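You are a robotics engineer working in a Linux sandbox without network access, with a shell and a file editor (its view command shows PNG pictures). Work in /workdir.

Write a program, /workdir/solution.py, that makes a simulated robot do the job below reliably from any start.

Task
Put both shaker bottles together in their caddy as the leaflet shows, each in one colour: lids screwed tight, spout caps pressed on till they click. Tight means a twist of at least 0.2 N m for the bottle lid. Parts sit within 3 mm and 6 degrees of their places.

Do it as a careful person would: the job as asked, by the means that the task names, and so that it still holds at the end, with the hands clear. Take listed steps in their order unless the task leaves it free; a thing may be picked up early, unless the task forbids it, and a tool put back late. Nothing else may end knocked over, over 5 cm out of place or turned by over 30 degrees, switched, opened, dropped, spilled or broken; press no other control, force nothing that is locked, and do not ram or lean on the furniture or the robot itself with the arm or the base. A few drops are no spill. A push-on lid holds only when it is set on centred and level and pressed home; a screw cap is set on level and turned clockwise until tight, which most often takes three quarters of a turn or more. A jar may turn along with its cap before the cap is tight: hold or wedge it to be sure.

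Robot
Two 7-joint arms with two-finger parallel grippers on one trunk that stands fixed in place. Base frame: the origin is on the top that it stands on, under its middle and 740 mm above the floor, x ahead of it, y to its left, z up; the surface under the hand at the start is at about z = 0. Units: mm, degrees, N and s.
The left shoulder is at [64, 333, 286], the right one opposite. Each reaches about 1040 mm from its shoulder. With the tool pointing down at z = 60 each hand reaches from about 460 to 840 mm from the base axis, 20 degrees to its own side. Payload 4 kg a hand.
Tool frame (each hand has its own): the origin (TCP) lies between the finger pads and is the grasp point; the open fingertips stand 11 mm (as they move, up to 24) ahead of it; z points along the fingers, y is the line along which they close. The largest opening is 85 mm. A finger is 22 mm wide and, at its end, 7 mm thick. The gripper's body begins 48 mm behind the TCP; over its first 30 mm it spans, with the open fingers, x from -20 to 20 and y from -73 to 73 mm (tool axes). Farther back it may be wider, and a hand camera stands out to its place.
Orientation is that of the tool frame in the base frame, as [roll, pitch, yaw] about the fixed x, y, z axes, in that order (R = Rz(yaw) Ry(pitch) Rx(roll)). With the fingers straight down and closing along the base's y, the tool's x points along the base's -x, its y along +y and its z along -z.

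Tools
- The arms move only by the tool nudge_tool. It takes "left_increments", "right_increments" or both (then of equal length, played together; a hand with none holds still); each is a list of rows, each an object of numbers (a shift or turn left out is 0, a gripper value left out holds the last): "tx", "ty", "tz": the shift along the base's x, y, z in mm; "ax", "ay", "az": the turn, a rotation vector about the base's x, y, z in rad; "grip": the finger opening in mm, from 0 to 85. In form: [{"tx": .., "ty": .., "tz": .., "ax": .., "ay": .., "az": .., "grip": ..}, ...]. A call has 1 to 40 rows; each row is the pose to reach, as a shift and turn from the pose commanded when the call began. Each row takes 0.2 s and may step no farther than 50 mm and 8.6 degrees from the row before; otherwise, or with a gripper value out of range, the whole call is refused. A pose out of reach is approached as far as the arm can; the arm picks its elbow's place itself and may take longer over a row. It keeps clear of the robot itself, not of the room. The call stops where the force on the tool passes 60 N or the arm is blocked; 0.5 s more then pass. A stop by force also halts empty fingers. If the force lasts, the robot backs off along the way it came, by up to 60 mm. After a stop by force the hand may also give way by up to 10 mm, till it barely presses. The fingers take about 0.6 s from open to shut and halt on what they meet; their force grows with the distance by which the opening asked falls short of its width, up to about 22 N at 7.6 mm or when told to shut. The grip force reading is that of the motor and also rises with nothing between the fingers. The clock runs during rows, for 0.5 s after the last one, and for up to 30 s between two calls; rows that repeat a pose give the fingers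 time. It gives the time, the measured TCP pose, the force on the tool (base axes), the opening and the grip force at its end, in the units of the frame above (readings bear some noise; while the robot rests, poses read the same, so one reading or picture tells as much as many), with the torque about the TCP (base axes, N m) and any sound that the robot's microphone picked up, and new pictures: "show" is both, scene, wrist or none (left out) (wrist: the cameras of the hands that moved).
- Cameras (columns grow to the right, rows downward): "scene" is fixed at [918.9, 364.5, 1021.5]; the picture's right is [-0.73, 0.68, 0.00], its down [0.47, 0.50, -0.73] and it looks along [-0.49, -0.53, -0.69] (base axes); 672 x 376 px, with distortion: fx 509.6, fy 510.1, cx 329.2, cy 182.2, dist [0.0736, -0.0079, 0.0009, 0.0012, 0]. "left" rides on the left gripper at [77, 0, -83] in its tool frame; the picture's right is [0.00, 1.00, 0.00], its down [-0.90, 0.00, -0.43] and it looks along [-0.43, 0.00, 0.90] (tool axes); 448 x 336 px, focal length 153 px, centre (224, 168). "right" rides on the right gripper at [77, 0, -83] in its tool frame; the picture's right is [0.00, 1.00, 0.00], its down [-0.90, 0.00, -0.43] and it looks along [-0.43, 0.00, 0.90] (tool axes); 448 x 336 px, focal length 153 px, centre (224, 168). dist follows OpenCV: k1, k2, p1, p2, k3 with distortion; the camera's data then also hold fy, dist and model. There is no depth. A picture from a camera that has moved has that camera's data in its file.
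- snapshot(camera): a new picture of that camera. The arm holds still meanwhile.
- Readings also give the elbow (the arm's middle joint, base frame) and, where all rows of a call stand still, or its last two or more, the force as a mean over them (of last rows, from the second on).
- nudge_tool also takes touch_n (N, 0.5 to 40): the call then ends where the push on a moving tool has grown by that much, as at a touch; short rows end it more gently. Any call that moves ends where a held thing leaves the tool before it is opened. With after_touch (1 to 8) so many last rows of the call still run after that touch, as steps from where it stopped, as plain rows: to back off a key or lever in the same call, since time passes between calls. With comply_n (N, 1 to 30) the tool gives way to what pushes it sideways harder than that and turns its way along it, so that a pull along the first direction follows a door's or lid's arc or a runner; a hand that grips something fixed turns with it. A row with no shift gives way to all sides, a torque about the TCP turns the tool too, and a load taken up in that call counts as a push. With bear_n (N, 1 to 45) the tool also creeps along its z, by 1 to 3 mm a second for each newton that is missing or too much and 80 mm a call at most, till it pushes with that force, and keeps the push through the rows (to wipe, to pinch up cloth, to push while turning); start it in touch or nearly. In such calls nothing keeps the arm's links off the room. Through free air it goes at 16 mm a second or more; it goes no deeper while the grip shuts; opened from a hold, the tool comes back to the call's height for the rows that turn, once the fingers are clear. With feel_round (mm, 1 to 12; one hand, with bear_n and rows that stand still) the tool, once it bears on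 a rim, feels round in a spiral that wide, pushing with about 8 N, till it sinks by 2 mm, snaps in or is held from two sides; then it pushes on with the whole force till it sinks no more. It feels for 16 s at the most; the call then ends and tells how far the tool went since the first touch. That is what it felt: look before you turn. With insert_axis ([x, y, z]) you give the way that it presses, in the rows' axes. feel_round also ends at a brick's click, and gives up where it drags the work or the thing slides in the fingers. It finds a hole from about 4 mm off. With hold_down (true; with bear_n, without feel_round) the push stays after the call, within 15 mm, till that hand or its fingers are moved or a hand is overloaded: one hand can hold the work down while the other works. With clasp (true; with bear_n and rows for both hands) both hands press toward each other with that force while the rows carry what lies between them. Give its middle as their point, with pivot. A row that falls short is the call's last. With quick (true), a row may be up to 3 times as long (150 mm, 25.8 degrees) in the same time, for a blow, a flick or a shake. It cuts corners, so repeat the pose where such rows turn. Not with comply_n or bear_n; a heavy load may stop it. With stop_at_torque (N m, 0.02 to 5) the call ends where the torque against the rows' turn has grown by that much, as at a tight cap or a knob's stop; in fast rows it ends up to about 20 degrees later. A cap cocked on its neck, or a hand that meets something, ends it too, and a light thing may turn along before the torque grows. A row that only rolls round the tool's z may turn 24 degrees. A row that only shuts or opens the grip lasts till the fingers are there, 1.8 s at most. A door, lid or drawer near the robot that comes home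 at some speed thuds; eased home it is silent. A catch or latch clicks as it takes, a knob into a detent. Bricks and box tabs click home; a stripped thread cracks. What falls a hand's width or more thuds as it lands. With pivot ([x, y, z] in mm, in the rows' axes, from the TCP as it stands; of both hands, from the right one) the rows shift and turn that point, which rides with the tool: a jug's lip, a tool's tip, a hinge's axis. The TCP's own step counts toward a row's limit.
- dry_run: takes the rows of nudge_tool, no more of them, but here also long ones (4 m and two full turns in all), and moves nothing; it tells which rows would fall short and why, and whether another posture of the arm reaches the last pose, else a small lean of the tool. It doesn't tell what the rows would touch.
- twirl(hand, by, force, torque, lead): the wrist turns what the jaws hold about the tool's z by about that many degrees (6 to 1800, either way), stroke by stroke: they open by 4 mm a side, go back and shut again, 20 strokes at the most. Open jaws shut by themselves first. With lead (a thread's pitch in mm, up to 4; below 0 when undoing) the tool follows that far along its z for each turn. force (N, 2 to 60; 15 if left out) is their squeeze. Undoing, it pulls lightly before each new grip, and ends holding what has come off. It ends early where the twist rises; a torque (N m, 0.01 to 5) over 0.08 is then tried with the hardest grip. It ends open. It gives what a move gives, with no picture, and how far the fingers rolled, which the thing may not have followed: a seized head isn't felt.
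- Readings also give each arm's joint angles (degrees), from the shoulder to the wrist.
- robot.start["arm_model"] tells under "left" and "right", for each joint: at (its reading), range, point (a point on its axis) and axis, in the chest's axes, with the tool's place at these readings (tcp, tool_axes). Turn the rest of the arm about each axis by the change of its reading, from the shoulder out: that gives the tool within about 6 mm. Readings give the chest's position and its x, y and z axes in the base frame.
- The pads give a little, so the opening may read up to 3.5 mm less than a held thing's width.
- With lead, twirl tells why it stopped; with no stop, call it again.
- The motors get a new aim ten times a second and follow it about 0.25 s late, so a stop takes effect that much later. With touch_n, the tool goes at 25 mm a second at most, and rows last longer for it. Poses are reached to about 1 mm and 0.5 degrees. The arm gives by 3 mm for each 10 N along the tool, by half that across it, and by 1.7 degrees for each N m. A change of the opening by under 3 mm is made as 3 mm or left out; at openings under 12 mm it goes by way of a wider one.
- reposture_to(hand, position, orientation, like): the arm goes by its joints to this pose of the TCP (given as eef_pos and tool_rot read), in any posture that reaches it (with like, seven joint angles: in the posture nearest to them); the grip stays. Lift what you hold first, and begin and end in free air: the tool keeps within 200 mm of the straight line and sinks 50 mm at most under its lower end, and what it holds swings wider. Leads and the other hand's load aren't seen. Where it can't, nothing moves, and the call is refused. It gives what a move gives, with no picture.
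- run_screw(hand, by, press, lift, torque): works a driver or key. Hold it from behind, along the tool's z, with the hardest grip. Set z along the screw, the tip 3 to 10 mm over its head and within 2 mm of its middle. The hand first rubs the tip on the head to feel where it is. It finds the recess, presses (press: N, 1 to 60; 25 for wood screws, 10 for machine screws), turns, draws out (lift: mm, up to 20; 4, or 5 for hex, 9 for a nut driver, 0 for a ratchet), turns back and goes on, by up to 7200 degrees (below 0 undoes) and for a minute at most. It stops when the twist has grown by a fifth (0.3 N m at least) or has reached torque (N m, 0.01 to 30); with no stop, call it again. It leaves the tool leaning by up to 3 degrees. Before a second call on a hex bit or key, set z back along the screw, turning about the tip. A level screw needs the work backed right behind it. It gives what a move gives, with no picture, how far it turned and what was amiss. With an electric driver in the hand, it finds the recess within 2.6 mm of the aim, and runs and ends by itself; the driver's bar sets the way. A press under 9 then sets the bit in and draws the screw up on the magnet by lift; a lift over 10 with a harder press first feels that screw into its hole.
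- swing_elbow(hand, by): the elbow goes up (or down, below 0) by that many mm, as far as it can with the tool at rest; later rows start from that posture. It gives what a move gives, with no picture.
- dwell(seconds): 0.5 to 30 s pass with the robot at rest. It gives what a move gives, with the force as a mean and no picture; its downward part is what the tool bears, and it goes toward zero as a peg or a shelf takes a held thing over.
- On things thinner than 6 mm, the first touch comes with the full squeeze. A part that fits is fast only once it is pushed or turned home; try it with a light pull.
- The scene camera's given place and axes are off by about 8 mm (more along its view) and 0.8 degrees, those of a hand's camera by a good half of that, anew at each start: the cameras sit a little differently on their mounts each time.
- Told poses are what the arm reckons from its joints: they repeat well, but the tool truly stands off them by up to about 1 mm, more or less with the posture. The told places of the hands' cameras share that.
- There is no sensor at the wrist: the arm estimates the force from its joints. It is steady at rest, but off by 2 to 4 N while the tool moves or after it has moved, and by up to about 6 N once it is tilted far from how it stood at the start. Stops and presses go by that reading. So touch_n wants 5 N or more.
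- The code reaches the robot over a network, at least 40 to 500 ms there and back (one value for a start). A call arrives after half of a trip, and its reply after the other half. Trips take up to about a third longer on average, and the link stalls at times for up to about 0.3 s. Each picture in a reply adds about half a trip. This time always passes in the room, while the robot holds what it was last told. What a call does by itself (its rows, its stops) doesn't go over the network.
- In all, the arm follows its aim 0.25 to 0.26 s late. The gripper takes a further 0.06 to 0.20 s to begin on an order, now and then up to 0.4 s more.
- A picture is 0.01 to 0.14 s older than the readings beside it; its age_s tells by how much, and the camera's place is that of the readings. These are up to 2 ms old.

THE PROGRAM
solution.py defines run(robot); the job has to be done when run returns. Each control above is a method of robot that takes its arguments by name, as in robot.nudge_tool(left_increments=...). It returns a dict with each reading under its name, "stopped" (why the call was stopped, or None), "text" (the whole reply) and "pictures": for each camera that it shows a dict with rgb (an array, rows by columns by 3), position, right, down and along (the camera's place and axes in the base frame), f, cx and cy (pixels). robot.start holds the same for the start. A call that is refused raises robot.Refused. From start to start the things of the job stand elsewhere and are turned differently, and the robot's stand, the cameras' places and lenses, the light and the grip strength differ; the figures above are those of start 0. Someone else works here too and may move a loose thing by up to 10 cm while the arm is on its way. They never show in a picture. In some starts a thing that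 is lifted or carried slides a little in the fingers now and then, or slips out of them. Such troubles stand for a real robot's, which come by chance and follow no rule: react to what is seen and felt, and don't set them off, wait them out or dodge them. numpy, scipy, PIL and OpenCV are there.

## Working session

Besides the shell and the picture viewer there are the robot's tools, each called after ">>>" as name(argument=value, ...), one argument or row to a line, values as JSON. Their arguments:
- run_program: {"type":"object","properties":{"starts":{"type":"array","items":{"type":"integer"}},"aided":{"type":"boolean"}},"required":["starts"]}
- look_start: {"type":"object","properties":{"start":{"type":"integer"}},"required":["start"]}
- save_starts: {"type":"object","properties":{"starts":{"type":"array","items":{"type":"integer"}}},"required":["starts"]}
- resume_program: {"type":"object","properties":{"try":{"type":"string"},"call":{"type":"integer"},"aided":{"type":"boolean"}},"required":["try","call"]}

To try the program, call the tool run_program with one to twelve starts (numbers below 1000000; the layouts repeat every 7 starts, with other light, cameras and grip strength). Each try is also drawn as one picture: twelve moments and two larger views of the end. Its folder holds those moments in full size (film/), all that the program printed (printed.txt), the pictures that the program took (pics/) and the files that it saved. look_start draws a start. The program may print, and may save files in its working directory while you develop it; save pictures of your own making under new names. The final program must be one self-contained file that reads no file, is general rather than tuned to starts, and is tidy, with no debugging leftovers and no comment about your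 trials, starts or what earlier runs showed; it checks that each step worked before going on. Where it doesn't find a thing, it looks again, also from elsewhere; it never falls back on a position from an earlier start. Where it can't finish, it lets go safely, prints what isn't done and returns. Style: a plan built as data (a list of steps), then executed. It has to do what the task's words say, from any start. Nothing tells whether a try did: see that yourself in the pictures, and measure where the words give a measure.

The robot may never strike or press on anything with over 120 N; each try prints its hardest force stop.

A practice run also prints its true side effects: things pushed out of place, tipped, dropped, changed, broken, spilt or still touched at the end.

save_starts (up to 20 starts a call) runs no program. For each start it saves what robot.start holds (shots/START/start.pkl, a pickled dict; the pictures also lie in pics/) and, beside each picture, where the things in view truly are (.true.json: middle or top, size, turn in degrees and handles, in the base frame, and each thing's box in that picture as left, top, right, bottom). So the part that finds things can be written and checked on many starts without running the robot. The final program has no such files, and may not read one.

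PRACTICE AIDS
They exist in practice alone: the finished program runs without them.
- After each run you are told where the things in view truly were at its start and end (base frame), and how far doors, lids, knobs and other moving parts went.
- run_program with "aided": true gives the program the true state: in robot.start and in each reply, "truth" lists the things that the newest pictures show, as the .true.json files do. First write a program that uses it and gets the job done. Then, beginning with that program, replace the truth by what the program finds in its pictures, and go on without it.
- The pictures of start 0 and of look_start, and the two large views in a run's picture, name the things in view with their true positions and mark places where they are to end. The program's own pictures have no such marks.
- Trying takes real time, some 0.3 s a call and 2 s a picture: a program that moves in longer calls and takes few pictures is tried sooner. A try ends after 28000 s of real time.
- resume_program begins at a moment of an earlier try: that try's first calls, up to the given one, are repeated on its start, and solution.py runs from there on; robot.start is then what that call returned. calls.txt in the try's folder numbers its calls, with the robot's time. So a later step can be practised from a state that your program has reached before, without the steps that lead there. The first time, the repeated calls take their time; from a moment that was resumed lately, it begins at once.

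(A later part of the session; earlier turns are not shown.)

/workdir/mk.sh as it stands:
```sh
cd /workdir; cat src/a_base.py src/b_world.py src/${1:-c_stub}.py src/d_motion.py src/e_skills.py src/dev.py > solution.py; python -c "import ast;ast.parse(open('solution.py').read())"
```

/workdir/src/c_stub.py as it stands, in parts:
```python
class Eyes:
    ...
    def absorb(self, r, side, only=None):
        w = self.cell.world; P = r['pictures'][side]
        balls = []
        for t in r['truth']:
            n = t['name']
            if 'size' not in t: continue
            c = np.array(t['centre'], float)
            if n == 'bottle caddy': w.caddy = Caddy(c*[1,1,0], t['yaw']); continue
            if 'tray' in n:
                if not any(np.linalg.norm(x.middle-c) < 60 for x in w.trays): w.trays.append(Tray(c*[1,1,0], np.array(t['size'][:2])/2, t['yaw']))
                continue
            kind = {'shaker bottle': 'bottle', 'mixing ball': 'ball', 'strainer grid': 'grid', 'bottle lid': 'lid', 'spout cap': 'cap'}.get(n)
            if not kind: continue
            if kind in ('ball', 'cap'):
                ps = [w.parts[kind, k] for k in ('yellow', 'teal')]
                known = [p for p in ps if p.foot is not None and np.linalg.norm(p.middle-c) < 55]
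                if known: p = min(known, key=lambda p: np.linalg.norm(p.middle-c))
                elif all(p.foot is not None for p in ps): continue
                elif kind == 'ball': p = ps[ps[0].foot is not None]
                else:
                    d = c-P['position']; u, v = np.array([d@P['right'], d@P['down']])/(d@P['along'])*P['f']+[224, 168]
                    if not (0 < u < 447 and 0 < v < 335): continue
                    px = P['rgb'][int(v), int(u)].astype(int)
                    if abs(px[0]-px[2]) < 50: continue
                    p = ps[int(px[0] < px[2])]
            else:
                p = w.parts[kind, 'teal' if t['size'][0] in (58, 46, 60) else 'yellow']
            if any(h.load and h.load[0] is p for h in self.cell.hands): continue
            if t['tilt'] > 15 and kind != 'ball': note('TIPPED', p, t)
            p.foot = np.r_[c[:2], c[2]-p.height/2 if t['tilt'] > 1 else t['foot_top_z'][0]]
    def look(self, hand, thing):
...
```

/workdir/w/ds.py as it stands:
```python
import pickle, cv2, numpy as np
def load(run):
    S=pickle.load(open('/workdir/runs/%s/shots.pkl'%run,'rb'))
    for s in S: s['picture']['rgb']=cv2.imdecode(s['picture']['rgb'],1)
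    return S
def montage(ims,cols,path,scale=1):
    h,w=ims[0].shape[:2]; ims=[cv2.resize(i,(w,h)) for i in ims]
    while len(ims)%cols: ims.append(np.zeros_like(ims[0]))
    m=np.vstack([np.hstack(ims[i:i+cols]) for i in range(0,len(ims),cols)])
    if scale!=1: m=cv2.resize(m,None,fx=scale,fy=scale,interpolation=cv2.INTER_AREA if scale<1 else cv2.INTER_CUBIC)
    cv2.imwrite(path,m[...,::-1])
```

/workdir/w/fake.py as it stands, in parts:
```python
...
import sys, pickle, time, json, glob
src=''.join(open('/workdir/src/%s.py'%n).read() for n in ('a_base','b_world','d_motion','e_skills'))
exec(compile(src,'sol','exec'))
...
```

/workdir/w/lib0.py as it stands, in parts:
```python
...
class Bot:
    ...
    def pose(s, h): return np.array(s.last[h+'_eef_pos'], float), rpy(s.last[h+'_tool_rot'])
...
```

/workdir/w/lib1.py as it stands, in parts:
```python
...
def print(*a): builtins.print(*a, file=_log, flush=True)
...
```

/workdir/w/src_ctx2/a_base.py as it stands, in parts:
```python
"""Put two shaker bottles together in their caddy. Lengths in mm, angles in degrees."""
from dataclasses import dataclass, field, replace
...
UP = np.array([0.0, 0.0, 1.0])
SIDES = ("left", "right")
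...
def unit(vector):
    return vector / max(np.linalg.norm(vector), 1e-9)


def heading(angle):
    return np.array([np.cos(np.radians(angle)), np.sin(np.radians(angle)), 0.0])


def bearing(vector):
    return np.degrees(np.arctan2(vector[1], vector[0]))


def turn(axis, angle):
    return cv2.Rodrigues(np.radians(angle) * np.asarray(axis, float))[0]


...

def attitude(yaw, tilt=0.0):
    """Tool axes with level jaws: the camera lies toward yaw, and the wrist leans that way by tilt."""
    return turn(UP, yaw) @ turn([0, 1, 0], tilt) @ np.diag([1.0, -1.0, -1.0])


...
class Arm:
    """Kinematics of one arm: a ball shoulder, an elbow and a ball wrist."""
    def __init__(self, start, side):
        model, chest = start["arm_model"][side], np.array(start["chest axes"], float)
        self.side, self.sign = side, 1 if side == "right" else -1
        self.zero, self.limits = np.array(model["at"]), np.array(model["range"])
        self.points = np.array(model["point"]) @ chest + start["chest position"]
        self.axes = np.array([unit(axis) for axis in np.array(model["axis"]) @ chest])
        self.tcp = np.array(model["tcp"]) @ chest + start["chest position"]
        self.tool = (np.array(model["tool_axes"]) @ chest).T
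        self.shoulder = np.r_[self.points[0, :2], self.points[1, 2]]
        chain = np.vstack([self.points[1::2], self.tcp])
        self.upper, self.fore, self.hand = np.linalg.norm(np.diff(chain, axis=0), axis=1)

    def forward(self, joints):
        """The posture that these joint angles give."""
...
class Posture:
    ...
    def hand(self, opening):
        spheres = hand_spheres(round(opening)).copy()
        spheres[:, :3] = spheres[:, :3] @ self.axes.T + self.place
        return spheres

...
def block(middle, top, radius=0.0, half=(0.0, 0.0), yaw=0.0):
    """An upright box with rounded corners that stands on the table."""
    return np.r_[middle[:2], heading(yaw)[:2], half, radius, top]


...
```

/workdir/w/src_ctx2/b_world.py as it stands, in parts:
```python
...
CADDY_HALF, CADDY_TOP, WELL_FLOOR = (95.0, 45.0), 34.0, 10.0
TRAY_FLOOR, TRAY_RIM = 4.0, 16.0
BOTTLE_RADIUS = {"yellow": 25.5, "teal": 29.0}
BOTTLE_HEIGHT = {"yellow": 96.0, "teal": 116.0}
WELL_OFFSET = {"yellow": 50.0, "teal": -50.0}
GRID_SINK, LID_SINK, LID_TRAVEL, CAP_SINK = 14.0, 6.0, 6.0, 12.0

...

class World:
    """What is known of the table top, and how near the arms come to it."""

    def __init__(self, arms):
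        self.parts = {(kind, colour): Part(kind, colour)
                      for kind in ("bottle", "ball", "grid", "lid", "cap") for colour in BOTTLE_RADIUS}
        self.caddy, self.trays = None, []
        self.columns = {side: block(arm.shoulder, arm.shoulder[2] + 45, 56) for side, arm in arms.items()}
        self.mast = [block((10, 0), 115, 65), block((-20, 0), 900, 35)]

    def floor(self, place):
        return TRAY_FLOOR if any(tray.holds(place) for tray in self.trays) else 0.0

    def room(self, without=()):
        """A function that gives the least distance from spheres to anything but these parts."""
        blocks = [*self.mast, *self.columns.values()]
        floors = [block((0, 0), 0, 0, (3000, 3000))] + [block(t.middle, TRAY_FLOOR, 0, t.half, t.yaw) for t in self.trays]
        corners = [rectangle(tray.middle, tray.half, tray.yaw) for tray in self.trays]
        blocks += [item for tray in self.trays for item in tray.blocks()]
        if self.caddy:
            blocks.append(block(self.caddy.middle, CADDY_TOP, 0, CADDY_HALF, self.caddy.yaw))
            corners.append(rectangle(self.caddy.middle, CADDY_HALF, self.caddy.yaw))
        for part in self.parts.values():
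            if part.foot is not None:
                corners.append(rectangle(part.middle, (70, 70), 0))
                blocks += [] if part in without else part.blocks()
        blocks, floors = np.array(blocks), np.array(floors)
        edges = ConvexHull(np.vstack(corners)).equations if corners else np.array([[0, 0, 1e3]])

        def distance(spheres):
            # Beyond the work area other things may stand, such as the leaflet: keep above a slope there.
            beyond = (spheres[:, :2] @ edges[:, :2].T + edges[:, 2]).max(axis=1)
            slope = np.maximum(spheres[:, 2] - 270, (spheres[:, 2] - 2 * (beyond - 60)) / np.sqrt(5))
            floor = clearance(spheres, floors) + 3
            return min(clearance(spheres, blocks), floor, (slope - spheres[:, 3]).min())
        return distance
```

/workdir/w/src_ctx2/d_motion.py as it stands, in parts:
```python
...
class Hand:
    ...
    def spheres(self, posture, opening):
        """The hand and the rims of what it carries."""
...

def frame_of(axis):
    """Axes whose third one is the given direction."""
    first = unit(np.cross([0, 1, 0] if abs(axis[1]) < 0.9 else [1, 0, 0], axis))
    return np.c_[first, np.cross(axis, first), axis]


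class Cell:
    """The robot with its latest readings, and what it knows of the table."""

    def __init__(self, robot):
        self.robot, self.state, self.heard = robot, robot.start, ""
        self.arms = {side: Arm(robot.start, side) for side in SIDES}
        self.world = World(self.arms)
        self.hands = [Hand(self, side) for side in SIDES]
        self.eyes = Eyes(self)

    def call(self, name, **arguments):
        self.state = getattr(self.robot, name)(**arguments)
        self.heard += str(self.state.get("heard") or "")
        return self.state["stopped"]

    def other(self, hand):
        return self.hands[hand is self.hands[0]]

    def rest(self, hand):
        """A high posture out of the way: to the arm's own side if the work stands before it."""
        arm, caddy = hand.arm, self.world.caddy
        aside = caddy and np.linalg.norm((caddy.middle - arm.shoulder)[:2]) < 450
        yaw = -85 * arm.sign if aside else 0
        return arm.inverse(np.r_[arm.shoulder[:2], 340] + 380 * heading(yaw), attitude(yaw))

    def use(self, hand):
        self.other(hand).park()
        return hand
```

View /workdir/w/a.png

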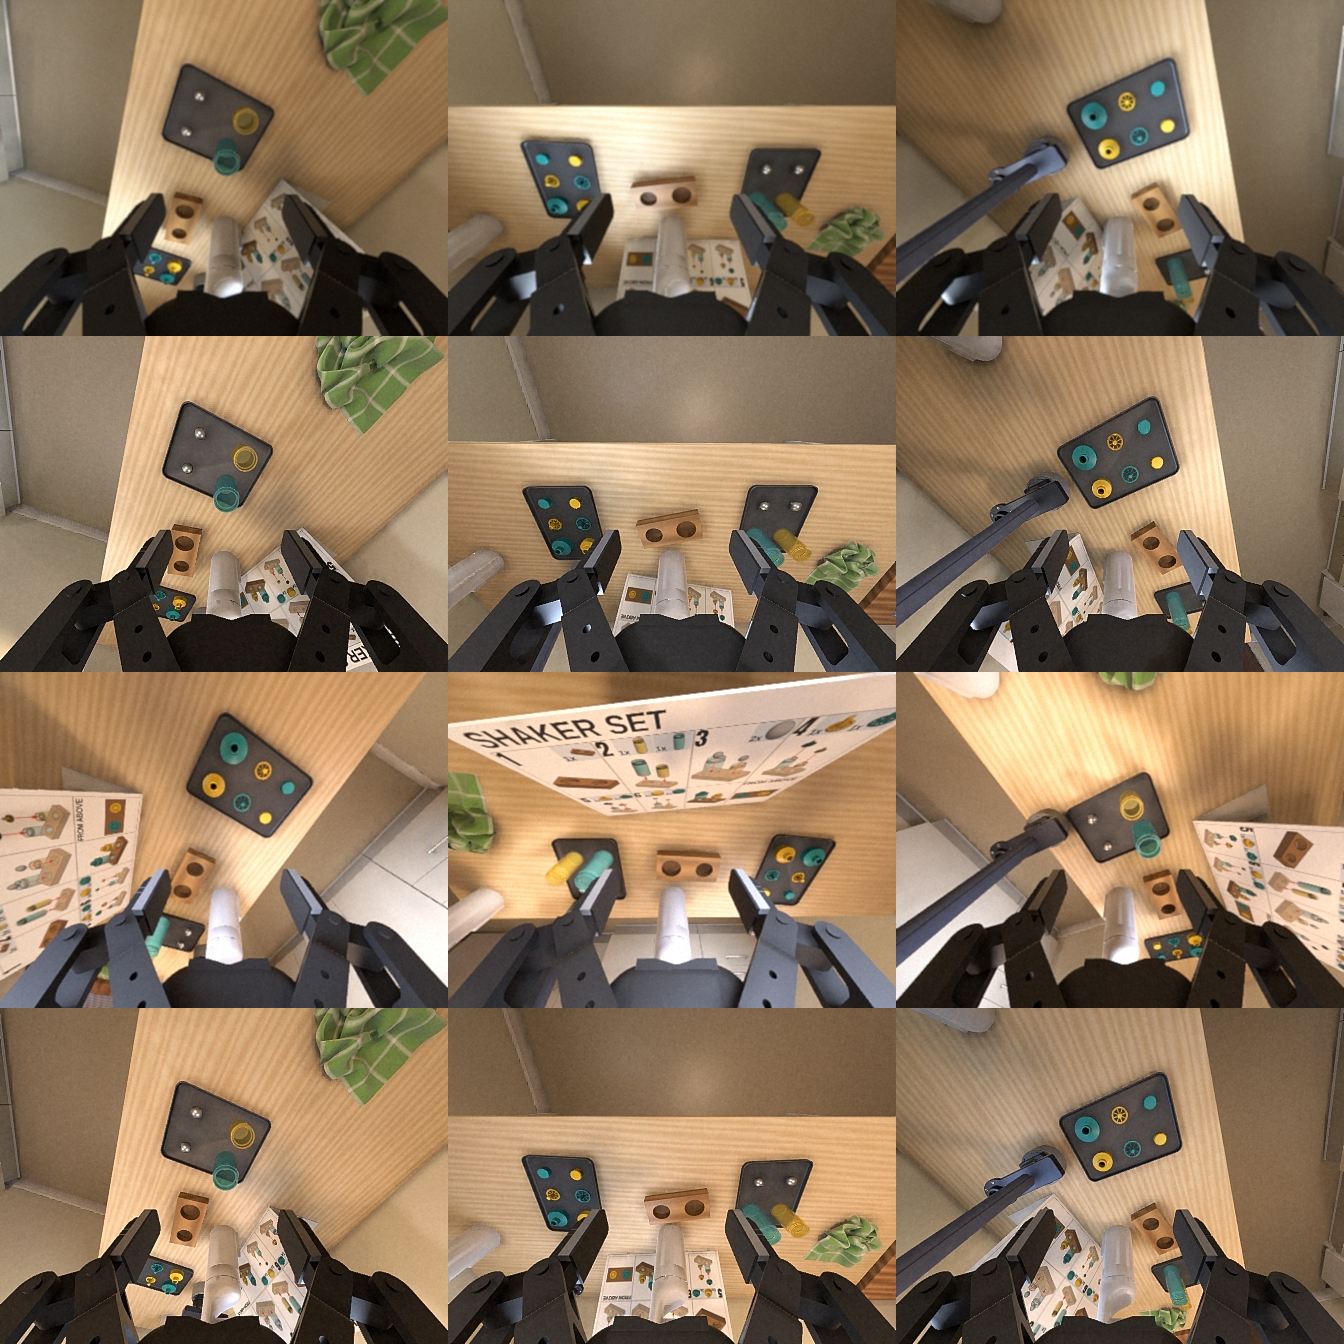

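```bash
cd /workdir/w && python - <<'EOF'
from ds import *
S=load('022_start22')
idx=[i for i,s in enumerate(S) if s['tag'] not in ('spy',)]
print([(i,S[i]['side'][0],S[i]['tag'][:11]) for i in idx[16:]])
def crop(i):
    im=S[i]['picture']['rgb'][20:280,94:354].copy(); im=cv2.resize(im,None,fx=1.2,fy=1.2,interpolation=cv2.INTER_CUBIC); cv2.putText(im,str(i),(3,14),0,.5,(255,0,255),1); return im
montage([crop(i) for i in [7,11,14,16,17,18,19,22,24,25,26,27,32,33,34,35,38,40,41,42]],5,'a.png')
EOF
```

```text
[(16, 'r', 'yellow bott'), (17, 'r', 'yellow bott'), (18, 'r', 'Caddy(middl'), (19, 'r', 'yellow bott'), (20, 'r', 'teal bottle'), (21, 'r', 'teal bottle'), (22, 'r', 'Caddy(middl'), (23, 'r', 'teal bottle'), (24, 'r', 'ball for th'), (25, 'r', 'ball for th'), (26, 'r', 'yellow bott'), (27, 'r', 'ball for th'), (28, 'r', 'ball for th'), (29, 'r', 'ball for th'), (30, 'r', 'teal bottle'), (31, 'r', 'ball for th'), (32, 'l', 'yellow grid'), (33, 'l', 'yellow grid'), (34, 'l', 'yellow bott'), (35, 'l', 'yellow grid'), (36, 'r', 'teal grid'), (37, 'r', 'teal grid'), (38, 'r', 'teal bottle'), (39, 'r', 'teal grid'), (40, 'l', 'yellow lid'), (41, 'l', 'yellow lid'), (42, 'l', 'yellow bott'), (43, 'l', 'yellow lid'), (44, 'l', 'yellow lid'), (45, 'r', 'yellow lid'), (61, 'r', 'yellow lid'), (62, 'l', 'yellow lid'), (63, 'r', 'teal lid'), (64, 'r', 'teal lid'), (65, 'r', 'teal bottle'), (66, 'r', 'teal lid'), (67, 'r', 'teal lid'), (68, 'l', 'teal lid'), (83, 'l', 'teal lid'), (84, 'r', 'teal lid'), (85, 'l', 'yellow cap'), (86, 'l', 'yellow cap'), (87, 'l', 'yellow lid'), (88, 'l', 'yellow cap'), (89, 'l', 'yellow cap'), (90, 'l', 'yellow cap'), (91, 'r', 'teal cap'), (92, 'r', 'teal cap'), (93, 'r', 'teal lid'), (94, 'r', 'teal cap'), (95, 'r', 'teal cap'), (96, 'r', 'teal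 cap')]
```

View /workdir/w/a.png

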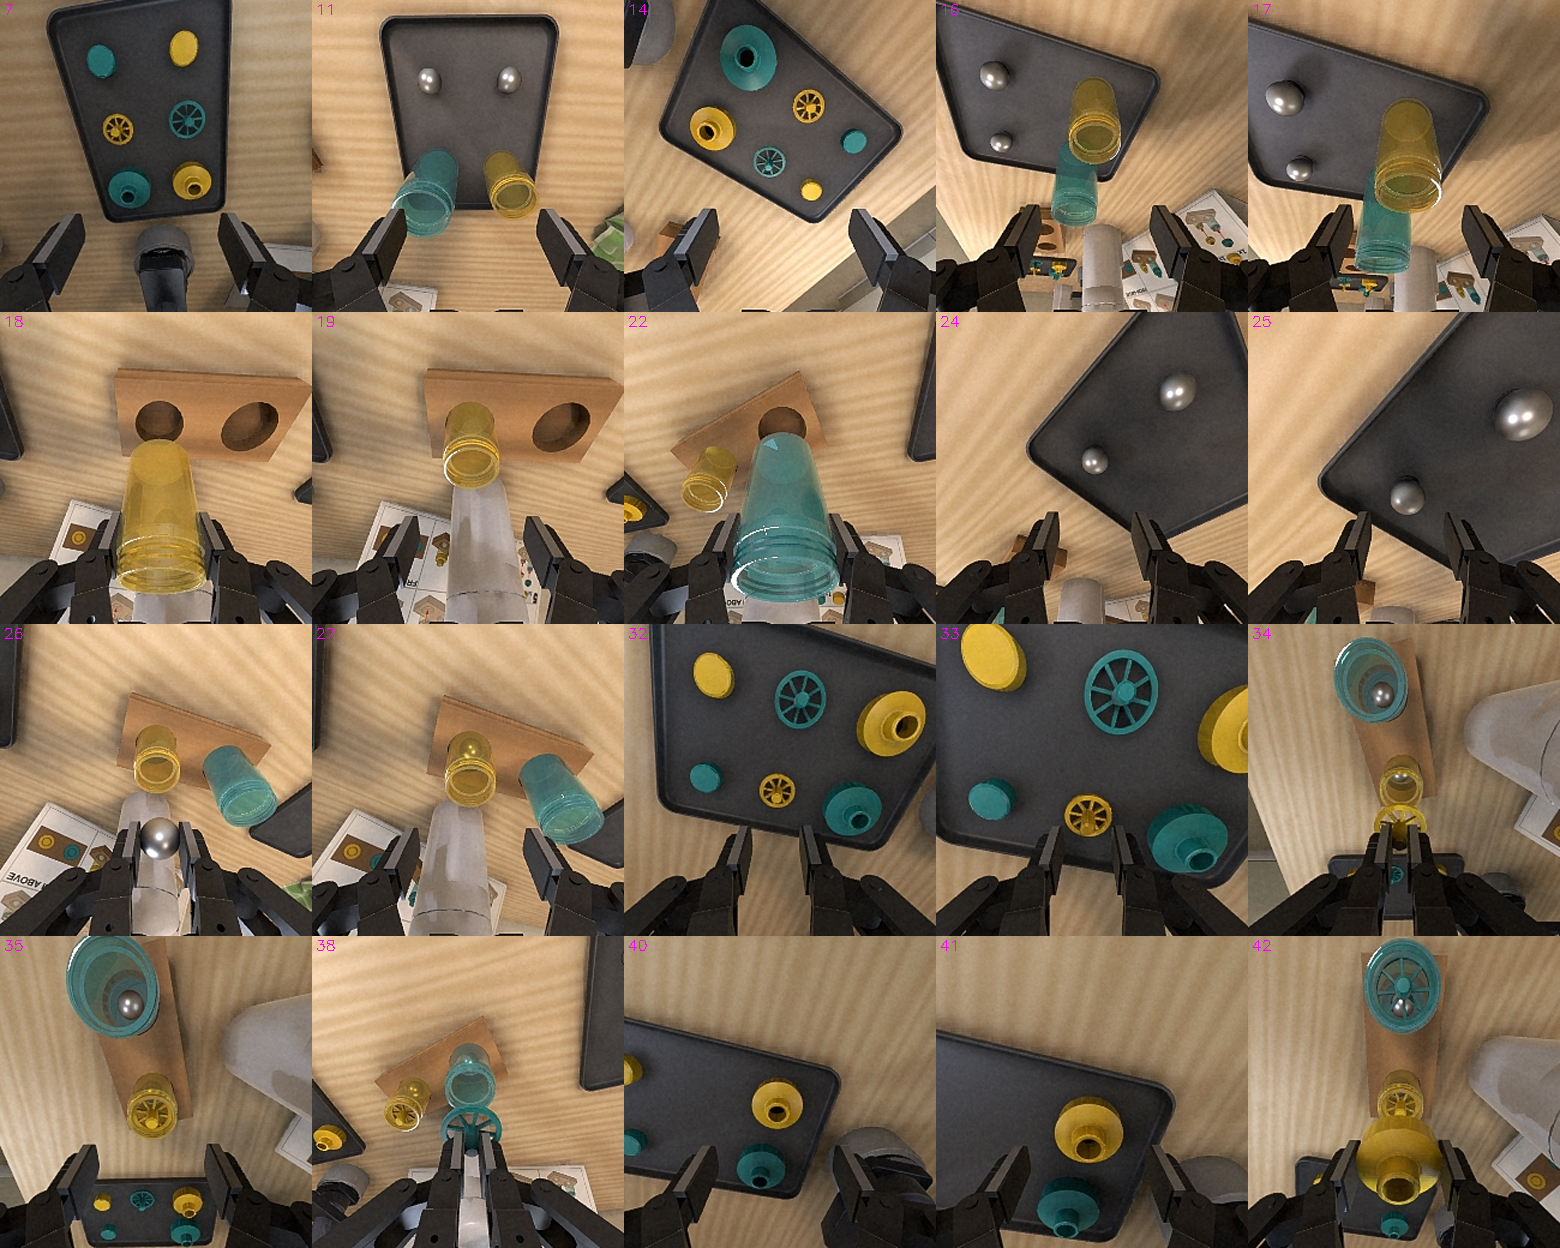

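```bash
cd /workdir/w && python - <<'EOF'
from ds import *
S=load('022_start22')
def crop(i):
    im=S[i]['picture']['rgb'][70:260,129:319].copy(); im=cv2.resize(im,None,fx=2,fy=2,interpolation=cv2.INTER_CUBIC); cv2.putText(im,str(i),(3,14),0,.5,(255,0,255),1); return im
montage([crop(i) for i in [43,44,45,62,65,67,68,84,87,88,89,93]],4,'a.png')
EOF
```

```text
(no output)
```

View /workdir/w/a.png

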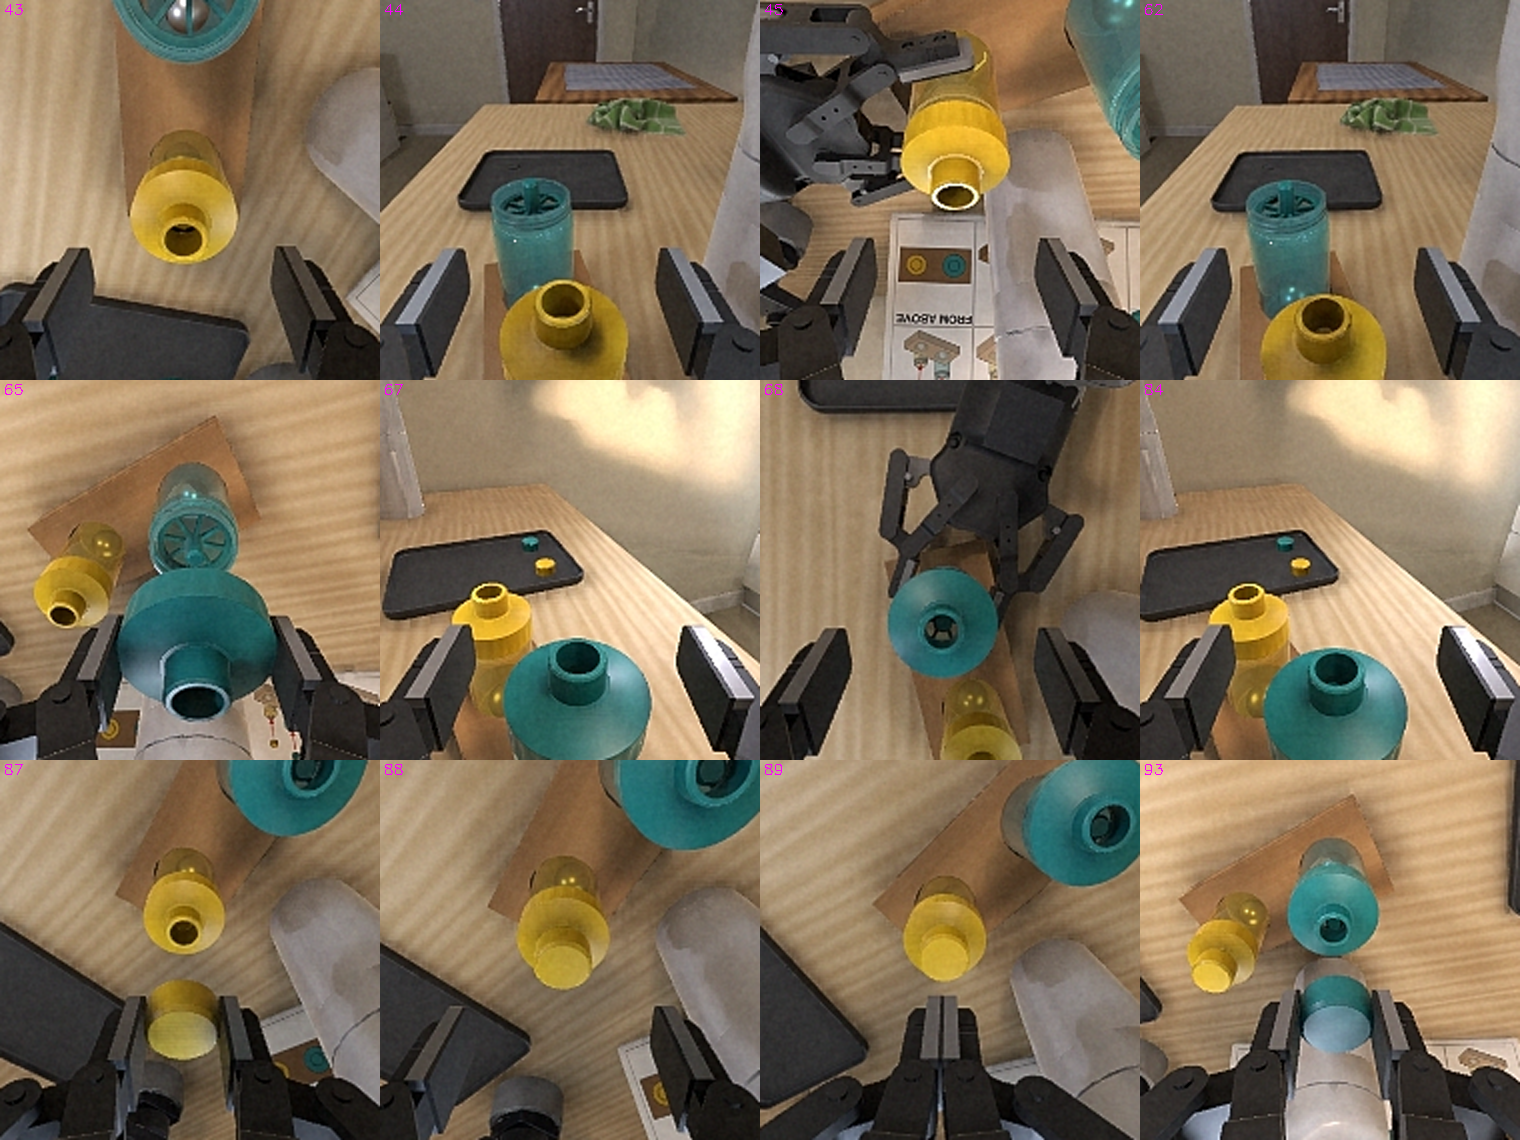

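```bash
cd /workdir && python - <<'EOF'
s=open('src/b_world.py').read()
a=s.index('GRID_SINK, LID_SINK'); b=s.index('class World:')
new='''GRID_SINK, LID_SINK, LID_TRAVEL, CAP_SINK = 14.0, 6.0, 6.0, 8.0
TRAY_HALVES = ((95.0, 120.0), (95.0, 135.0))
RING = np.array([heading(angle) for angle in np.arange(0, 360, 7.5)])


def profile(kind, colour):
    """A part as convex sections, each a list of (radius, height above the foot)."""
    r, h = BOTTLE_RADIUS[colour], BOTTLE_HEIGHT[colour]
    return {
        "bottle": [[(r, 0), (r, h - 16), (r - 3, h - 13)], [(r - 3, h - 13), (r - 3, h)]],
        "ball": [[(14 * np.sin(a), 14 - 14 * np.cos(a)) for a in np.linspace(0, np.pi, 17)]],
        "grid": [[(r - 6, 0), (r - 6, 4)], [(5.5, 4), (5.5, 25)]],
        "lid": [[(r + 1, 0), (r + 1, 16), (11, 22)], [(11, 22), (11, 35)]],
        "cap": [[(15, 0), (15, 14), (13, 16)]],
    }[kind]


def lathe(section):
    return np.vstack([radius * RING + height * UP for radius, height in section])


def slab(half, top, corner=0.0):
    """The corners of a box that stands on the table, rounded as seen from above."""
    rim = np.sign(RING + 1e-6)[:, :2] * (np.array(half) - corner) + corner * RING[:, :2]
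    return np.vstack([np.c_[rim, np.full(len(rim), height)] for height in (0, top)])


class Thing:
    """A rigid thing: convex pieces and flat hollows in its own axes, and where it stands."""
    colour, hollows, height = None, (), 0.0

    def __init__(self, foot=None, yaw=0.0):
        self.foot, self.frame = foot, turn(UP, yaw)

    def placed(self, points):
        return points @ self.frame.T + self.foot

    @property
    def axis(self):
        return self.frame[:, 2]

    @property
    def yaw(self):
        return bearing(self.frame[:, 0])

    @property
    def top(self):
        return self.foot + self.height * self.axis

    @property
    def middle(self):
        return self.foot + self.height / 2 * self.axis


class Part(Thing):
    def __init__(self, kind, colour):
        super().__init__()
        self.kind, self.colour, self.fitted = kind, colour, False
        self.sections = [np.array(section, float) for section in profile(kind, colour)]
        self.pieces = [lathe(section) for section in self.sections]
        self.radius, self.height = np.vstack(self.sections).max(axis=0)
        self.width = 2 * (self.sections[-1][0, 0] if kind == "grid" else self.radius)

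    def __str__(self):
        return f"ball for the {self.colour} bottle" if self.kind == "ball" else f"{self.colour} {self.kind}"

    @property
    def upright(self):
        return self.axis[2] > 0.97

    def blocks(self):
        if self.upright:
            return [block(self.foot, self.foot[2] + top, radius)
                    for radius, top in (section.max(axis=0) for section in self.sections)]
        lean = np.linalg.norm(self.axis[:2])
        top = max(self.foot[2], self.top[2]) + self.radius * lean
        if lean < 0.7:
            return [block(self.middle, top, self.radius)]
        return [block(self.middle, top, 0, (self.height / 2, self.radius), bearing(self.axis))]


class Caddy(Thing):
    kind, half, height = "caddy", CADDY_HALF, CADDY_TOP
    pieces = [slab(CADDY_HALF, CADDY_TOP)]
    hollows = [lathe([(radius + 1, CADDY_TOP)]) + WELL_OFFSET[colour] * heading(0) for colour, radius in BOTTLE_RADIUS.items()]

    def well(self, colour):
        return self.placed(np.array([WELL_OFFSET[colour], 0, WELL_FLOOR]))

    def blocks(self):
        return [block(self.foot, self.height, 0, self.half, self.yaw)]


class Tray(Thing):
    kind, height = "tray", TRAY_RIM

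    def __init__(self, foot, yaw, half):
        super().__init__(foot, yaw)
        self.half, self.pieces = np.array(half), [slab(half, TRAY_RIM, 18)]

    def holds(self, place, margin=0.0):
        return (abs((place - self.foot) @ self.frame)[:2] < self.half - margin).all()

    def blocks(self):
        (length, width), (along, across, _) = self.half - 3, self.frame.T
        return [block(self.foot + sign * offset, TRAY_RIM, 3, half, self.yaw) for sign in (-1, 1)
                for offset, half in ((length * along, (0, width)), (width * across, (length, 0)))]


def rectangle(middle, half, yaw):
    return np.array([middle[:2] + (a * half[0] * heading(yaw) + b * half[1] * heading(yaw + 90))[:2]
                     for a, b in ((1, 1), (-1, 1), (-1, -1), (1, -1))])


'''
s=s[:a]+new+s[b:]
s=s.replace('''        corners = [rectangle(tray.middle, tray.half, tray.yaw) for tray in self.trays]
        blocks += [item for tray in self.trays for item in tray.blocks()]
        if self.caddy:
            blocks.append(block(self.caddy.middle, CADDY_TOP, 0, CADDY_HALF, self.caddy.yaw))
            corners.append(rectangle(self.caddy.middle, CADDY_HALF, self.caddy.yaw))
        for part in self.parts.values():
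            if part.foot is not None:
                corners.append(rectangle(part.middle, (70, 70), 0))
                blocks += [] if part in without else part.blocks()
''','''        corners = [rectangle(thing.middle, getattr(thing, "half", (70, 70)), thing.yaw) for thing in self.things()]
        blocks += [item for thing in self.things() if thing not in without for item in thing.blocks()]
''')
s=s.replace('''    def floor(self, place):''','''    def things(self):
        """All things whose place is known."""
        return [thing for thing in (self.caddy, *self.trays, *self.parts.values()) if thing and thing.foot is not None]

    def floor(self, place):''')
open('src/b_world.py','w').write(s)
s=open('src/d_motion.py').read()
a=s.index('def frame_of'); b=s.index('class Cell')
fo=s[a:b]; s=s[:a]+s[b:]; open('src/d_motion.py','w').write(s)
s=open('src/a_base.py').read(); s=s.replace('def attitude(',fo+'def attitude('); open('src/a_base.py','w').write(s)
EOF
cat > src/c_sight.py <<'EOF'


# ---------------------------------------------------------------- fitting outlines to pictures

def sample(image, pixels):
    pixels = np.asarray(pixels, np.float32)
    grid = pixels.reshape(len(pixels), -1, 2)
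    values = cv2.remap(image, grid, None, cv2.INTER_LINEAR, borderMode=cv2.BORDER_REPLICATE)
    return values.reshape(pixels.shape[:-1] + image.shape[2:])


def ramp(values, low, high):
    return np.clip((values - low) / (high - low), 0, 1)


class View:
    """A picture of a hand's camera; error is that camera's offset and turn from its told pose."""

    def __init__(self, picture, error, spheres):
        self.picture, self.error = picture, error
        self.axes = np.c_[picture["right"], picture["down"], picture["along"]]
        self.centre, self.focal = np.array([picture["cx"], picture["cy"]]) - CENTRE_SHIFT, picture["f"]
        self.rgb = cv2.GaussianBlur(picture["rgb"].astype(np.float32), (0, 0), 0.6)
        red, green, blue = np.log(self.rgb + 12).transpose(2, 0, 1)
        # Wood, shadows and the colour of the light all lie along one warm-to-cool line; the parts lie off it.
        vivid = ramp(green - blue - 1.6 * (red - green), 0.12, 0.5)
        self.tones = {"yellow": vivid * ramp(red - green, -0.1, 0.0), "teal": vivid * ramp(red - blue, 0.35, 0.15),
                      "dark": -green, "cool": blue - red}
        self.robot = np.zeros(red.shape, np.uint8)
        local = (spheres[:, :3] - self.eye) @ self.axes
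        for (x, y, depth), radius in zip(local, spheres[:, 3]):
            if depth > radius + 10:
                shell = np.array([x, y, depth]) + radius * RING[::4] @ frame_of(unit(np.array([x, y, depth]))).T
                self.fill(self.robot, self.centre + self.focal * shell[:, :2] / shell[:, 2:].clip(5))

    @property
    def eye(self):
        return self.picture["position"] + self.axes @ self.error[:3]

    def project(self, points, error=None):
        error = self.error if error is None else error
        local = ((points - self.picture["position"]) @ self.axes - error[:3]) @ turn(error[3:6], 1)
        return self.centre + self.focal * (1 + error[6] / 100) * local[..., :2] / local[..., 2:].clip(5)

    def on_level(self, pixel, height):
        """The point at this height that the pixel shows."""
        ray = self.axes @ turn(self.error[3:6], 1) @ np.r_[(pixel - self.centre) / self.focal, 1]
        return self.eye + ray * (height - self.eye[2]) / min(ray[2], -1e-3)

    @staticmethod
    def fill(mask, pixels):
        corners = cv2.convexHull((8 * pixels.clip(-2000, 2000)).astype(np.int32))
        cv2.fillConvexPoly(mask, corners, 1, shift=3)

    def silhouette(self, things):
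        mask = np.zeros_like(self.robot)
        for thing in things:
            for piece in thing.pieces:
                self.fill(mask, self.project(thing.placed(piece)))
        return mask

    def inside(self, pixels, margin=3):
        return ((pixels > margin) & (pixels < np.array(self.robot.shape[::-1]) - 1 - margin)).all(axis=-1)

    def outline(self, thing, cover):
        """Points on the thing's visible outline, in its own axes, and the outward normals in the picture."""
        points, normals, own = [], [], self.silhouette([thing])
        for index, piece in enumerate([*thing.pieces, *thing.hollows]):
            pixels = self.project(thing.placed(piece))
            loop = cv2.convexHull(pixels.astype(np.float32), returnPoints=False).ravel()
            sides = pixels[np.roll(loop, -1)] - pixels[loop]
            lengths = np.linalg.norm(sides, axis=1) + 1e-9
            run = np.r_[0, np.cumsum(lengths)]
            marks = np.arange(0, run[-1], max(1.5, run[-1] / 120))
            side = np.searchsorted(run, marks, "right") - 1
            share = ((marks - run[side]) / lengths[side])[:, None]
            point = (1 - share) * piece[loop[side]] + share * piece[np.roll(loop, -1)[side]]
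            normal = sides[side, ::-1] * [1, -1] / lengths[side, None]
            beside = self.project(thing.placed(point)) + 2 * normal
            free = self.inside(beside) & (sample(cover | own * (index < len(thing.pieces)), beside) == 0)
            points.append(point[free])
            normals.append(normal[free])
        return np.vstack(points), np.vstack(normals)

    def edges(self, thing, cover, reach):
        """Look for the thing's outline within reach pixels of where it is thought to be."""
        points, normals = self.outline(thing, cover)
        if len(points) < 8:
            return None
        pixels, steps = self.project(thing.placed(points)), np.arange(-2 * reach - 4, 2 * reach + 5) / 2
        across = pixels[:, None] + steps[:, None] * normals[:, None]
        colours = sample(self.rgb, across)
        change = np.linalg.norm(colours[:, 2:] - colours[:, :-2], axis=2)
        if thing.kind == "ball":
            strength = ramp(change / (colours[:, 1:-1].mean(axis=2) + 20), 0.05, 0.25)
        else:
            tone = sample(self.tones[thing.colour or "dark"], across)
            strength = ramp(tone[:, :-2] - tone[:, 2:], 0.03, 0.3 if thing.colour else 0.15)
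        steps, rows = steps[1:-1], np.arange(len(points))
        shifts = np.mgrid[-reach:reach + 0.1:0.5, -reach:reach + 0.1:0.5].reshape(2, -1)
        shifts = shifts[:, np.hypot(*shifts) <= reach]
        support = cv2.blur(strength, (3, 1))[rows[:, None], np.rint(2 * (normals @ shifts - steps[0])).astype(int)]
        expected = normals @ shifts[:, np.argmax(support.mean(axis=0) - 0.002 * np.hypot(*shifts))]
        likely = cv2.blur(strength, (3, 1)) * np.sqrt(change) * np.exp(-(steps - expected[:, None]) ** 2 / 4.5)
        peaks = (change[:, 1:-1] >= change[:, :-2]) & (change[:, 1:-1] > change[:, 2:])
        best = np.argmax(likely[:, 1:-1] * peaks, axis=1) + 1
        before, at, after = (change[rows, best + offset] for offset in (-1, 0, 1))
        found = steps[best] + 0.25 * (after - before) / np.maximum(2 * at - before - after, 1e-3)
        good = peaks[rows, best - 1] & (likely[rows, best] > 0.5)
        return Edges(self, thing, points[good], normals[good], (pixels + found[:, None] * normals)[good], len(points))


@dataclass
class Edges:
    """Outline points of a thing, and where one picture shows them."""
    view: View
    thing: Thing
    points: np.ndarray
    normals: np.ndarray
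    pixels: np.ndarray
    sought: int

    def misses(self, pose=None, error=None):
        foot, frame = pose or (self.thing.foot, self.thing.frame)
        return ((self.view.project(self.points @ frame.T + foot, error) - self.pixels) * self.normals).sum(axis=1)

    @property
    def quality(self):
        """The share of the outline that the picture shows where it should be."""
        return np.exp(-(self.misses() / 1.2) ** 2).sum() / self.sought


def moved(thing, change):
    """The thing's pose after a shift and a turn about its middle."""
    spin = turn(change[3:], 1)
    return thing.middle + change[:3] + spin @ (thing.foot - thing.middle), spin @ thing.frame


def softened(misses):
    """Residuals in which stray edges count for little."""
    return np.sign(misses) * np.sqrt(np.log1p((misses / 0.5) ** 2))


def fit(view, thing, cover, freedom, reach=6):
    """Move the thing onto its outline; freedom holds the likely changes of its pose, one a row."""
    total = np.zeros(len(freedom))
    for span in (reach, 2, 1):
        edges = view.edges(thing, cover, span)
        if edges is None or len(edges.points) < 6:
            return None
        step = least_squares(lambda x: np.r_[softened(edges.misses(moved(thing, x @ freedom))), 2 * (total + x)],
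                             np.zeros(len(freedom)), max_nfev=12).x
        total += step
        thing.foot, thing.frame = moved(thing, step @ freedom)
    return edges
EOF
cat > w/pe.py <<'EOF'
import sys, copy, time
from ds import *
src=''.join(open('/workdir/src/%s.py'%n).read() for n in ('a_base','b_world','c_sight'))
exec(compile(src,'sol','exec'))
CENTRE_SHIFT=0.5
np.set_printoptions(precision=2, suppress=True, linewidth=190)
START=pickle.load(open('/workdir/shots/0/start.pkl','rb')); ARMS={k:Arm(START,k) for k in SIDES}
KIND={'shaker bottle': 'bottle', 'mixing ball': 'ball', 'strainer grid': 'grid', 'bottle lid': 'lid', 'spout cap': 'cap'}
def spheres_of(s):
    out=[]
    for k,h in s['hands'].items():
        P=replace(ARMS[k].forward(h['joints']),place=h['place'],axes=h['axes']); out.append(P.hand(h['opening']))
    return np.vstack(out)
def view_of(s,errors): return View(s['picture'],errors[s['side']],spheres_of(s))
def truth_things(s,view):
    out=[]
    for t in s['truth'] or []:
        if 'size' not in t: continue
        n=t['name']; c=np.array(t['centre'],float)
        if n=='bottle caddy': th=Caddy(c*[1,1,0],t['yaw'])
        elif 'tray' in n: th=Tray(c*[1,1,0],t['yaw'],np.array(t['size'][:2])/2)
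        elif n in KIND:
            k=KIND[n]; col='teal' if t['size'][0] in (58,46,60) else 'yellow'
            if k=='cap':
                px=view.project(c[None]); col='teal' if sample(view.tones['teal'],px)[0]>sample(view.tones['yellow'],px)[0] else 'yellow'
            th=Part(k,col); th.foot=np.r_[c[:2], c[2]-th.height/2 if t['tilt']>1 else t['foot_top_z'][0]]; th.tilt=t['tilt'] if k!='ball' else 0
        else: continue
        out.append(th)
    return out
def cover_for(view,thing,things,robot=True):
    d=lambda t: np.linalg.norm(t.middle-view.eye)
    others=[t for t in things if t is not thing and isinstance(t,Part) and t.kind!='ball' and (d(t)<d(thing) or t.colour==thing.colour and thing.kind!='ball' or not isinstance(thing,Part))]
    return view.silhouette(others)|(view.robot*robot)
def draw(view,edges_list,box=(0,0,448,336),z=3):
    x0,y0,x1,y1=box; im=cv2.resize(view.picture['rgb'][y0:y1,x0:x1],None,fx=z,fy=z,interpolation=cv2.INTER_CUBIC)
    for e in edges_list:
        if e is None: continue
        for p in view.project(e.thing.placed(view.outline(e.thing,view.robot*0)[0])): cv2.circle(im,tuple(((p-[x0,y0]+.5)*z-.5).round().astype(int).tolist()),0,(255,0,255),-1)
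        for p in e.pixels: cv2.circle(im,tuple(((p-[x0,y0]+.5)*z-.5).round().astype(int).tolist()),1,(255,0,0),-1)
    return im
EOF
cd w && python - <<'EOF'
from pe import *
S=load('022_start22'); err={k:np.zeros(7) for k in SIDES}; ims=[]
for i in (7,11,18,33):
    s=S[i]; v=view_of(s,err); T=truth_things(s,v); E=[]
    for th in T:
        f0=th.foot.copy(); fr=np.diag([10,10,3,0,0,5.])[[0,1,2,5] if not isinstance(th,Part) else [0,1,2]]
        t=time.time(); e=fit(v,th,cover_for(v,th,T),fr,8); E.append(e)
        if e: print(i,th.kind,th.colour,th.foot-f0,e.sought,round(e.quality,2),np.median(abs(e.misses())).round(2),'%.2fs'%(time.time()-t))
    im=draw(v,E,(94,10,354,230)); m=cv2.resize(v.robot[10:230,94:354],None,fx=3,fy=3)>0; im[m]=im[m]//2+[0,0,80]; ims.append(im)
montage(ims,2,'a.png')
EOF
```

```text
Traceback (most recent call last):
  File "<stdin>", line 7, in <module>
  File "sol", line 497, in fit
  File "sol", line 436, in edges
  File "sol", line 425, in outline
IndexError: index 6 is out of bounds for axis 0 with size 6
```

View /workdir/w/a.png

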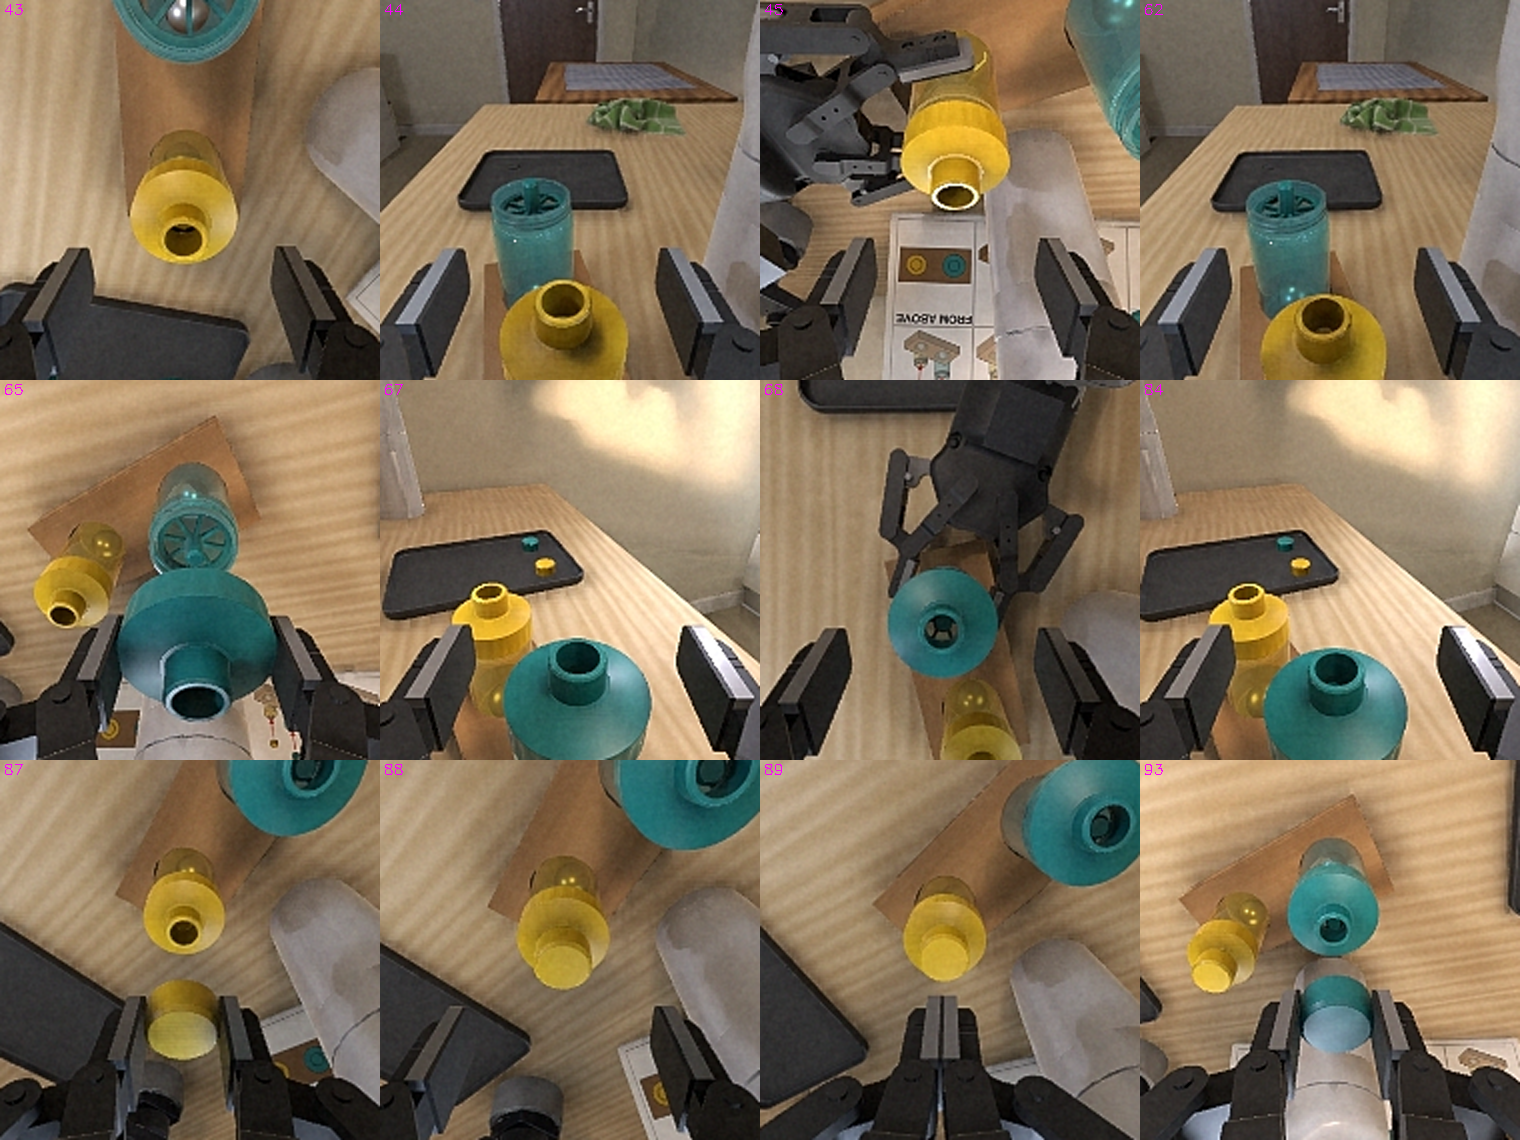

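```bash
cd /workdir && sed -i 's/marks = np.arange(0, run\[-1\], max(1.5, run\[-1\] \/ 120))/marks = np.linspace(0, run[-1], int(min(run[-1] \/ 1.5, 120)) + 1, endpoint=False)/' src/c_sight.py && cd w && cat > p1.py <<'EOF'
from pe import *
S=load('022_start22'); err={k:np.zeros(7) for k in SIDES}; ims=[]
for i in (7,11,18,33):
    s=S[i]; v=view_of(s,err); T=truth_things(s,v); E=[]
    for th in T:
        f0=th.foot.copy(); fr=np.diag([10,10,3,0,0,5.])[[0,1,2,5] if not isinstance(th,Part) else [0,1,2]]
        t=time.time(); e=fit(v,th,cover_for(v,th,T),fr,8); E.append(e)
        if e: print(i,th.kind,th.colour,th.foot-f0,e.sought,round(e.quality,2),np.median(abs(e.misses())).round(2),'%.2fs'%(time.time()-t))
    im=draw(v,E,(94,10,354,230)); m=cv2.resize(v.robot[10:230,94:354],None,fx=3,fy=3)>0; im[m]=im[m]//2+[0,0,80]; ims.append(im)
montage(ims,2,'a.png')
EOF
python p1.py
```

```text
7 caddy None [ 1.6  -0.02 -0.29] 141 0.87 0.12 0.02s
7 grid teal [0.18 3.19 1.95] 65 0.97 0.07 0.01s
7 grid yellow [-0.31  4.01  1.88] 53 0.97 0.11 0.01s
7 lid teal [-0.09  2.72  3.22] 73 0.86 0.16 0.01s
7 cap teal [0.63 3.66 0.72] 55 0.7 0.14 0.01s
7 lid yellow [0.49 2.37 3.56] 69 0.91 0.16 0.01s
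7 cap yellow [ 1.31  2.92 -1.01] 56 0.87 0.3 0.01s
7 tray None [0.68 3.43 0.92] 117 0.95 0.13 0.01s
11 caddy None [ 3.32 -1.5  -1.42] 176 0.79 0.11 0.02s
11 bottle teal [-0.85 -1.98 -2.71] 127 0.77 0.31 0.01s
11 ball yellow [ 0.46 -3.29 -1.31] 46 0.55 0.45 0.01s
11 bottle yellow [ -4.19  -4.04 -10.05] 114 0.61 0.47 0.02s
11 ball yellow [-0.27 -3.98 -1.25] 47 0.69 0.33 0.01s
11 tray None [ 0.89 -2.58 -2.58] 97 0.95 0.13 0.01s
18 caddy None [-0.17 -3.3  -2.36] 262 0.88 0.15 0.02s
18 bottle teal [-3.7  -7.18 -1.66] 109 0.77 0.31 0.01s
18 grid teal [ 2.18 -2.17 -1.19] 76 0.81 0.12 0.01s
18 bottle yellow [-2.06 -2.93 -3.42] 133 0.69 0.34 0.01s
18 lid teal [ 3.97 -3.81 -0.62] 35 0.97 0.11 0.01s
18 lid yellow [ 3.04 -3.65 -0.23] 104 0.81 0.15 0.01s
18 tray None [ 5.5  -0.45 -0.56] 14 0.95 0.09 0.01s
18 tray None [ 0.26 -4.23  0.11] 41 0.96 0.09 0.01s
33 grid teal [3.12 0.92 2.84] 121 0.99 0.07 0.01s
33 grid yellow [2.66 2.4  1.39] 85 0.82 0.28 0.01s
33 lid teal [ 2.82 -0.16  2.46] 96 0.89 0.22 0.02s
33 cap teal [3.73 1.42 1.41] 78 0.87 0.15 0.01s
33 lid yellow [ 3.59 -0.11  3.22] 137 0.79 0.24 0.02s
33 cap yellow [3.31 0.72 2.15] 120 0.95 0.12 0.01s
33 tray None [1.56 0.39 0.26] 67 0.79 0.19 0.02s
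```

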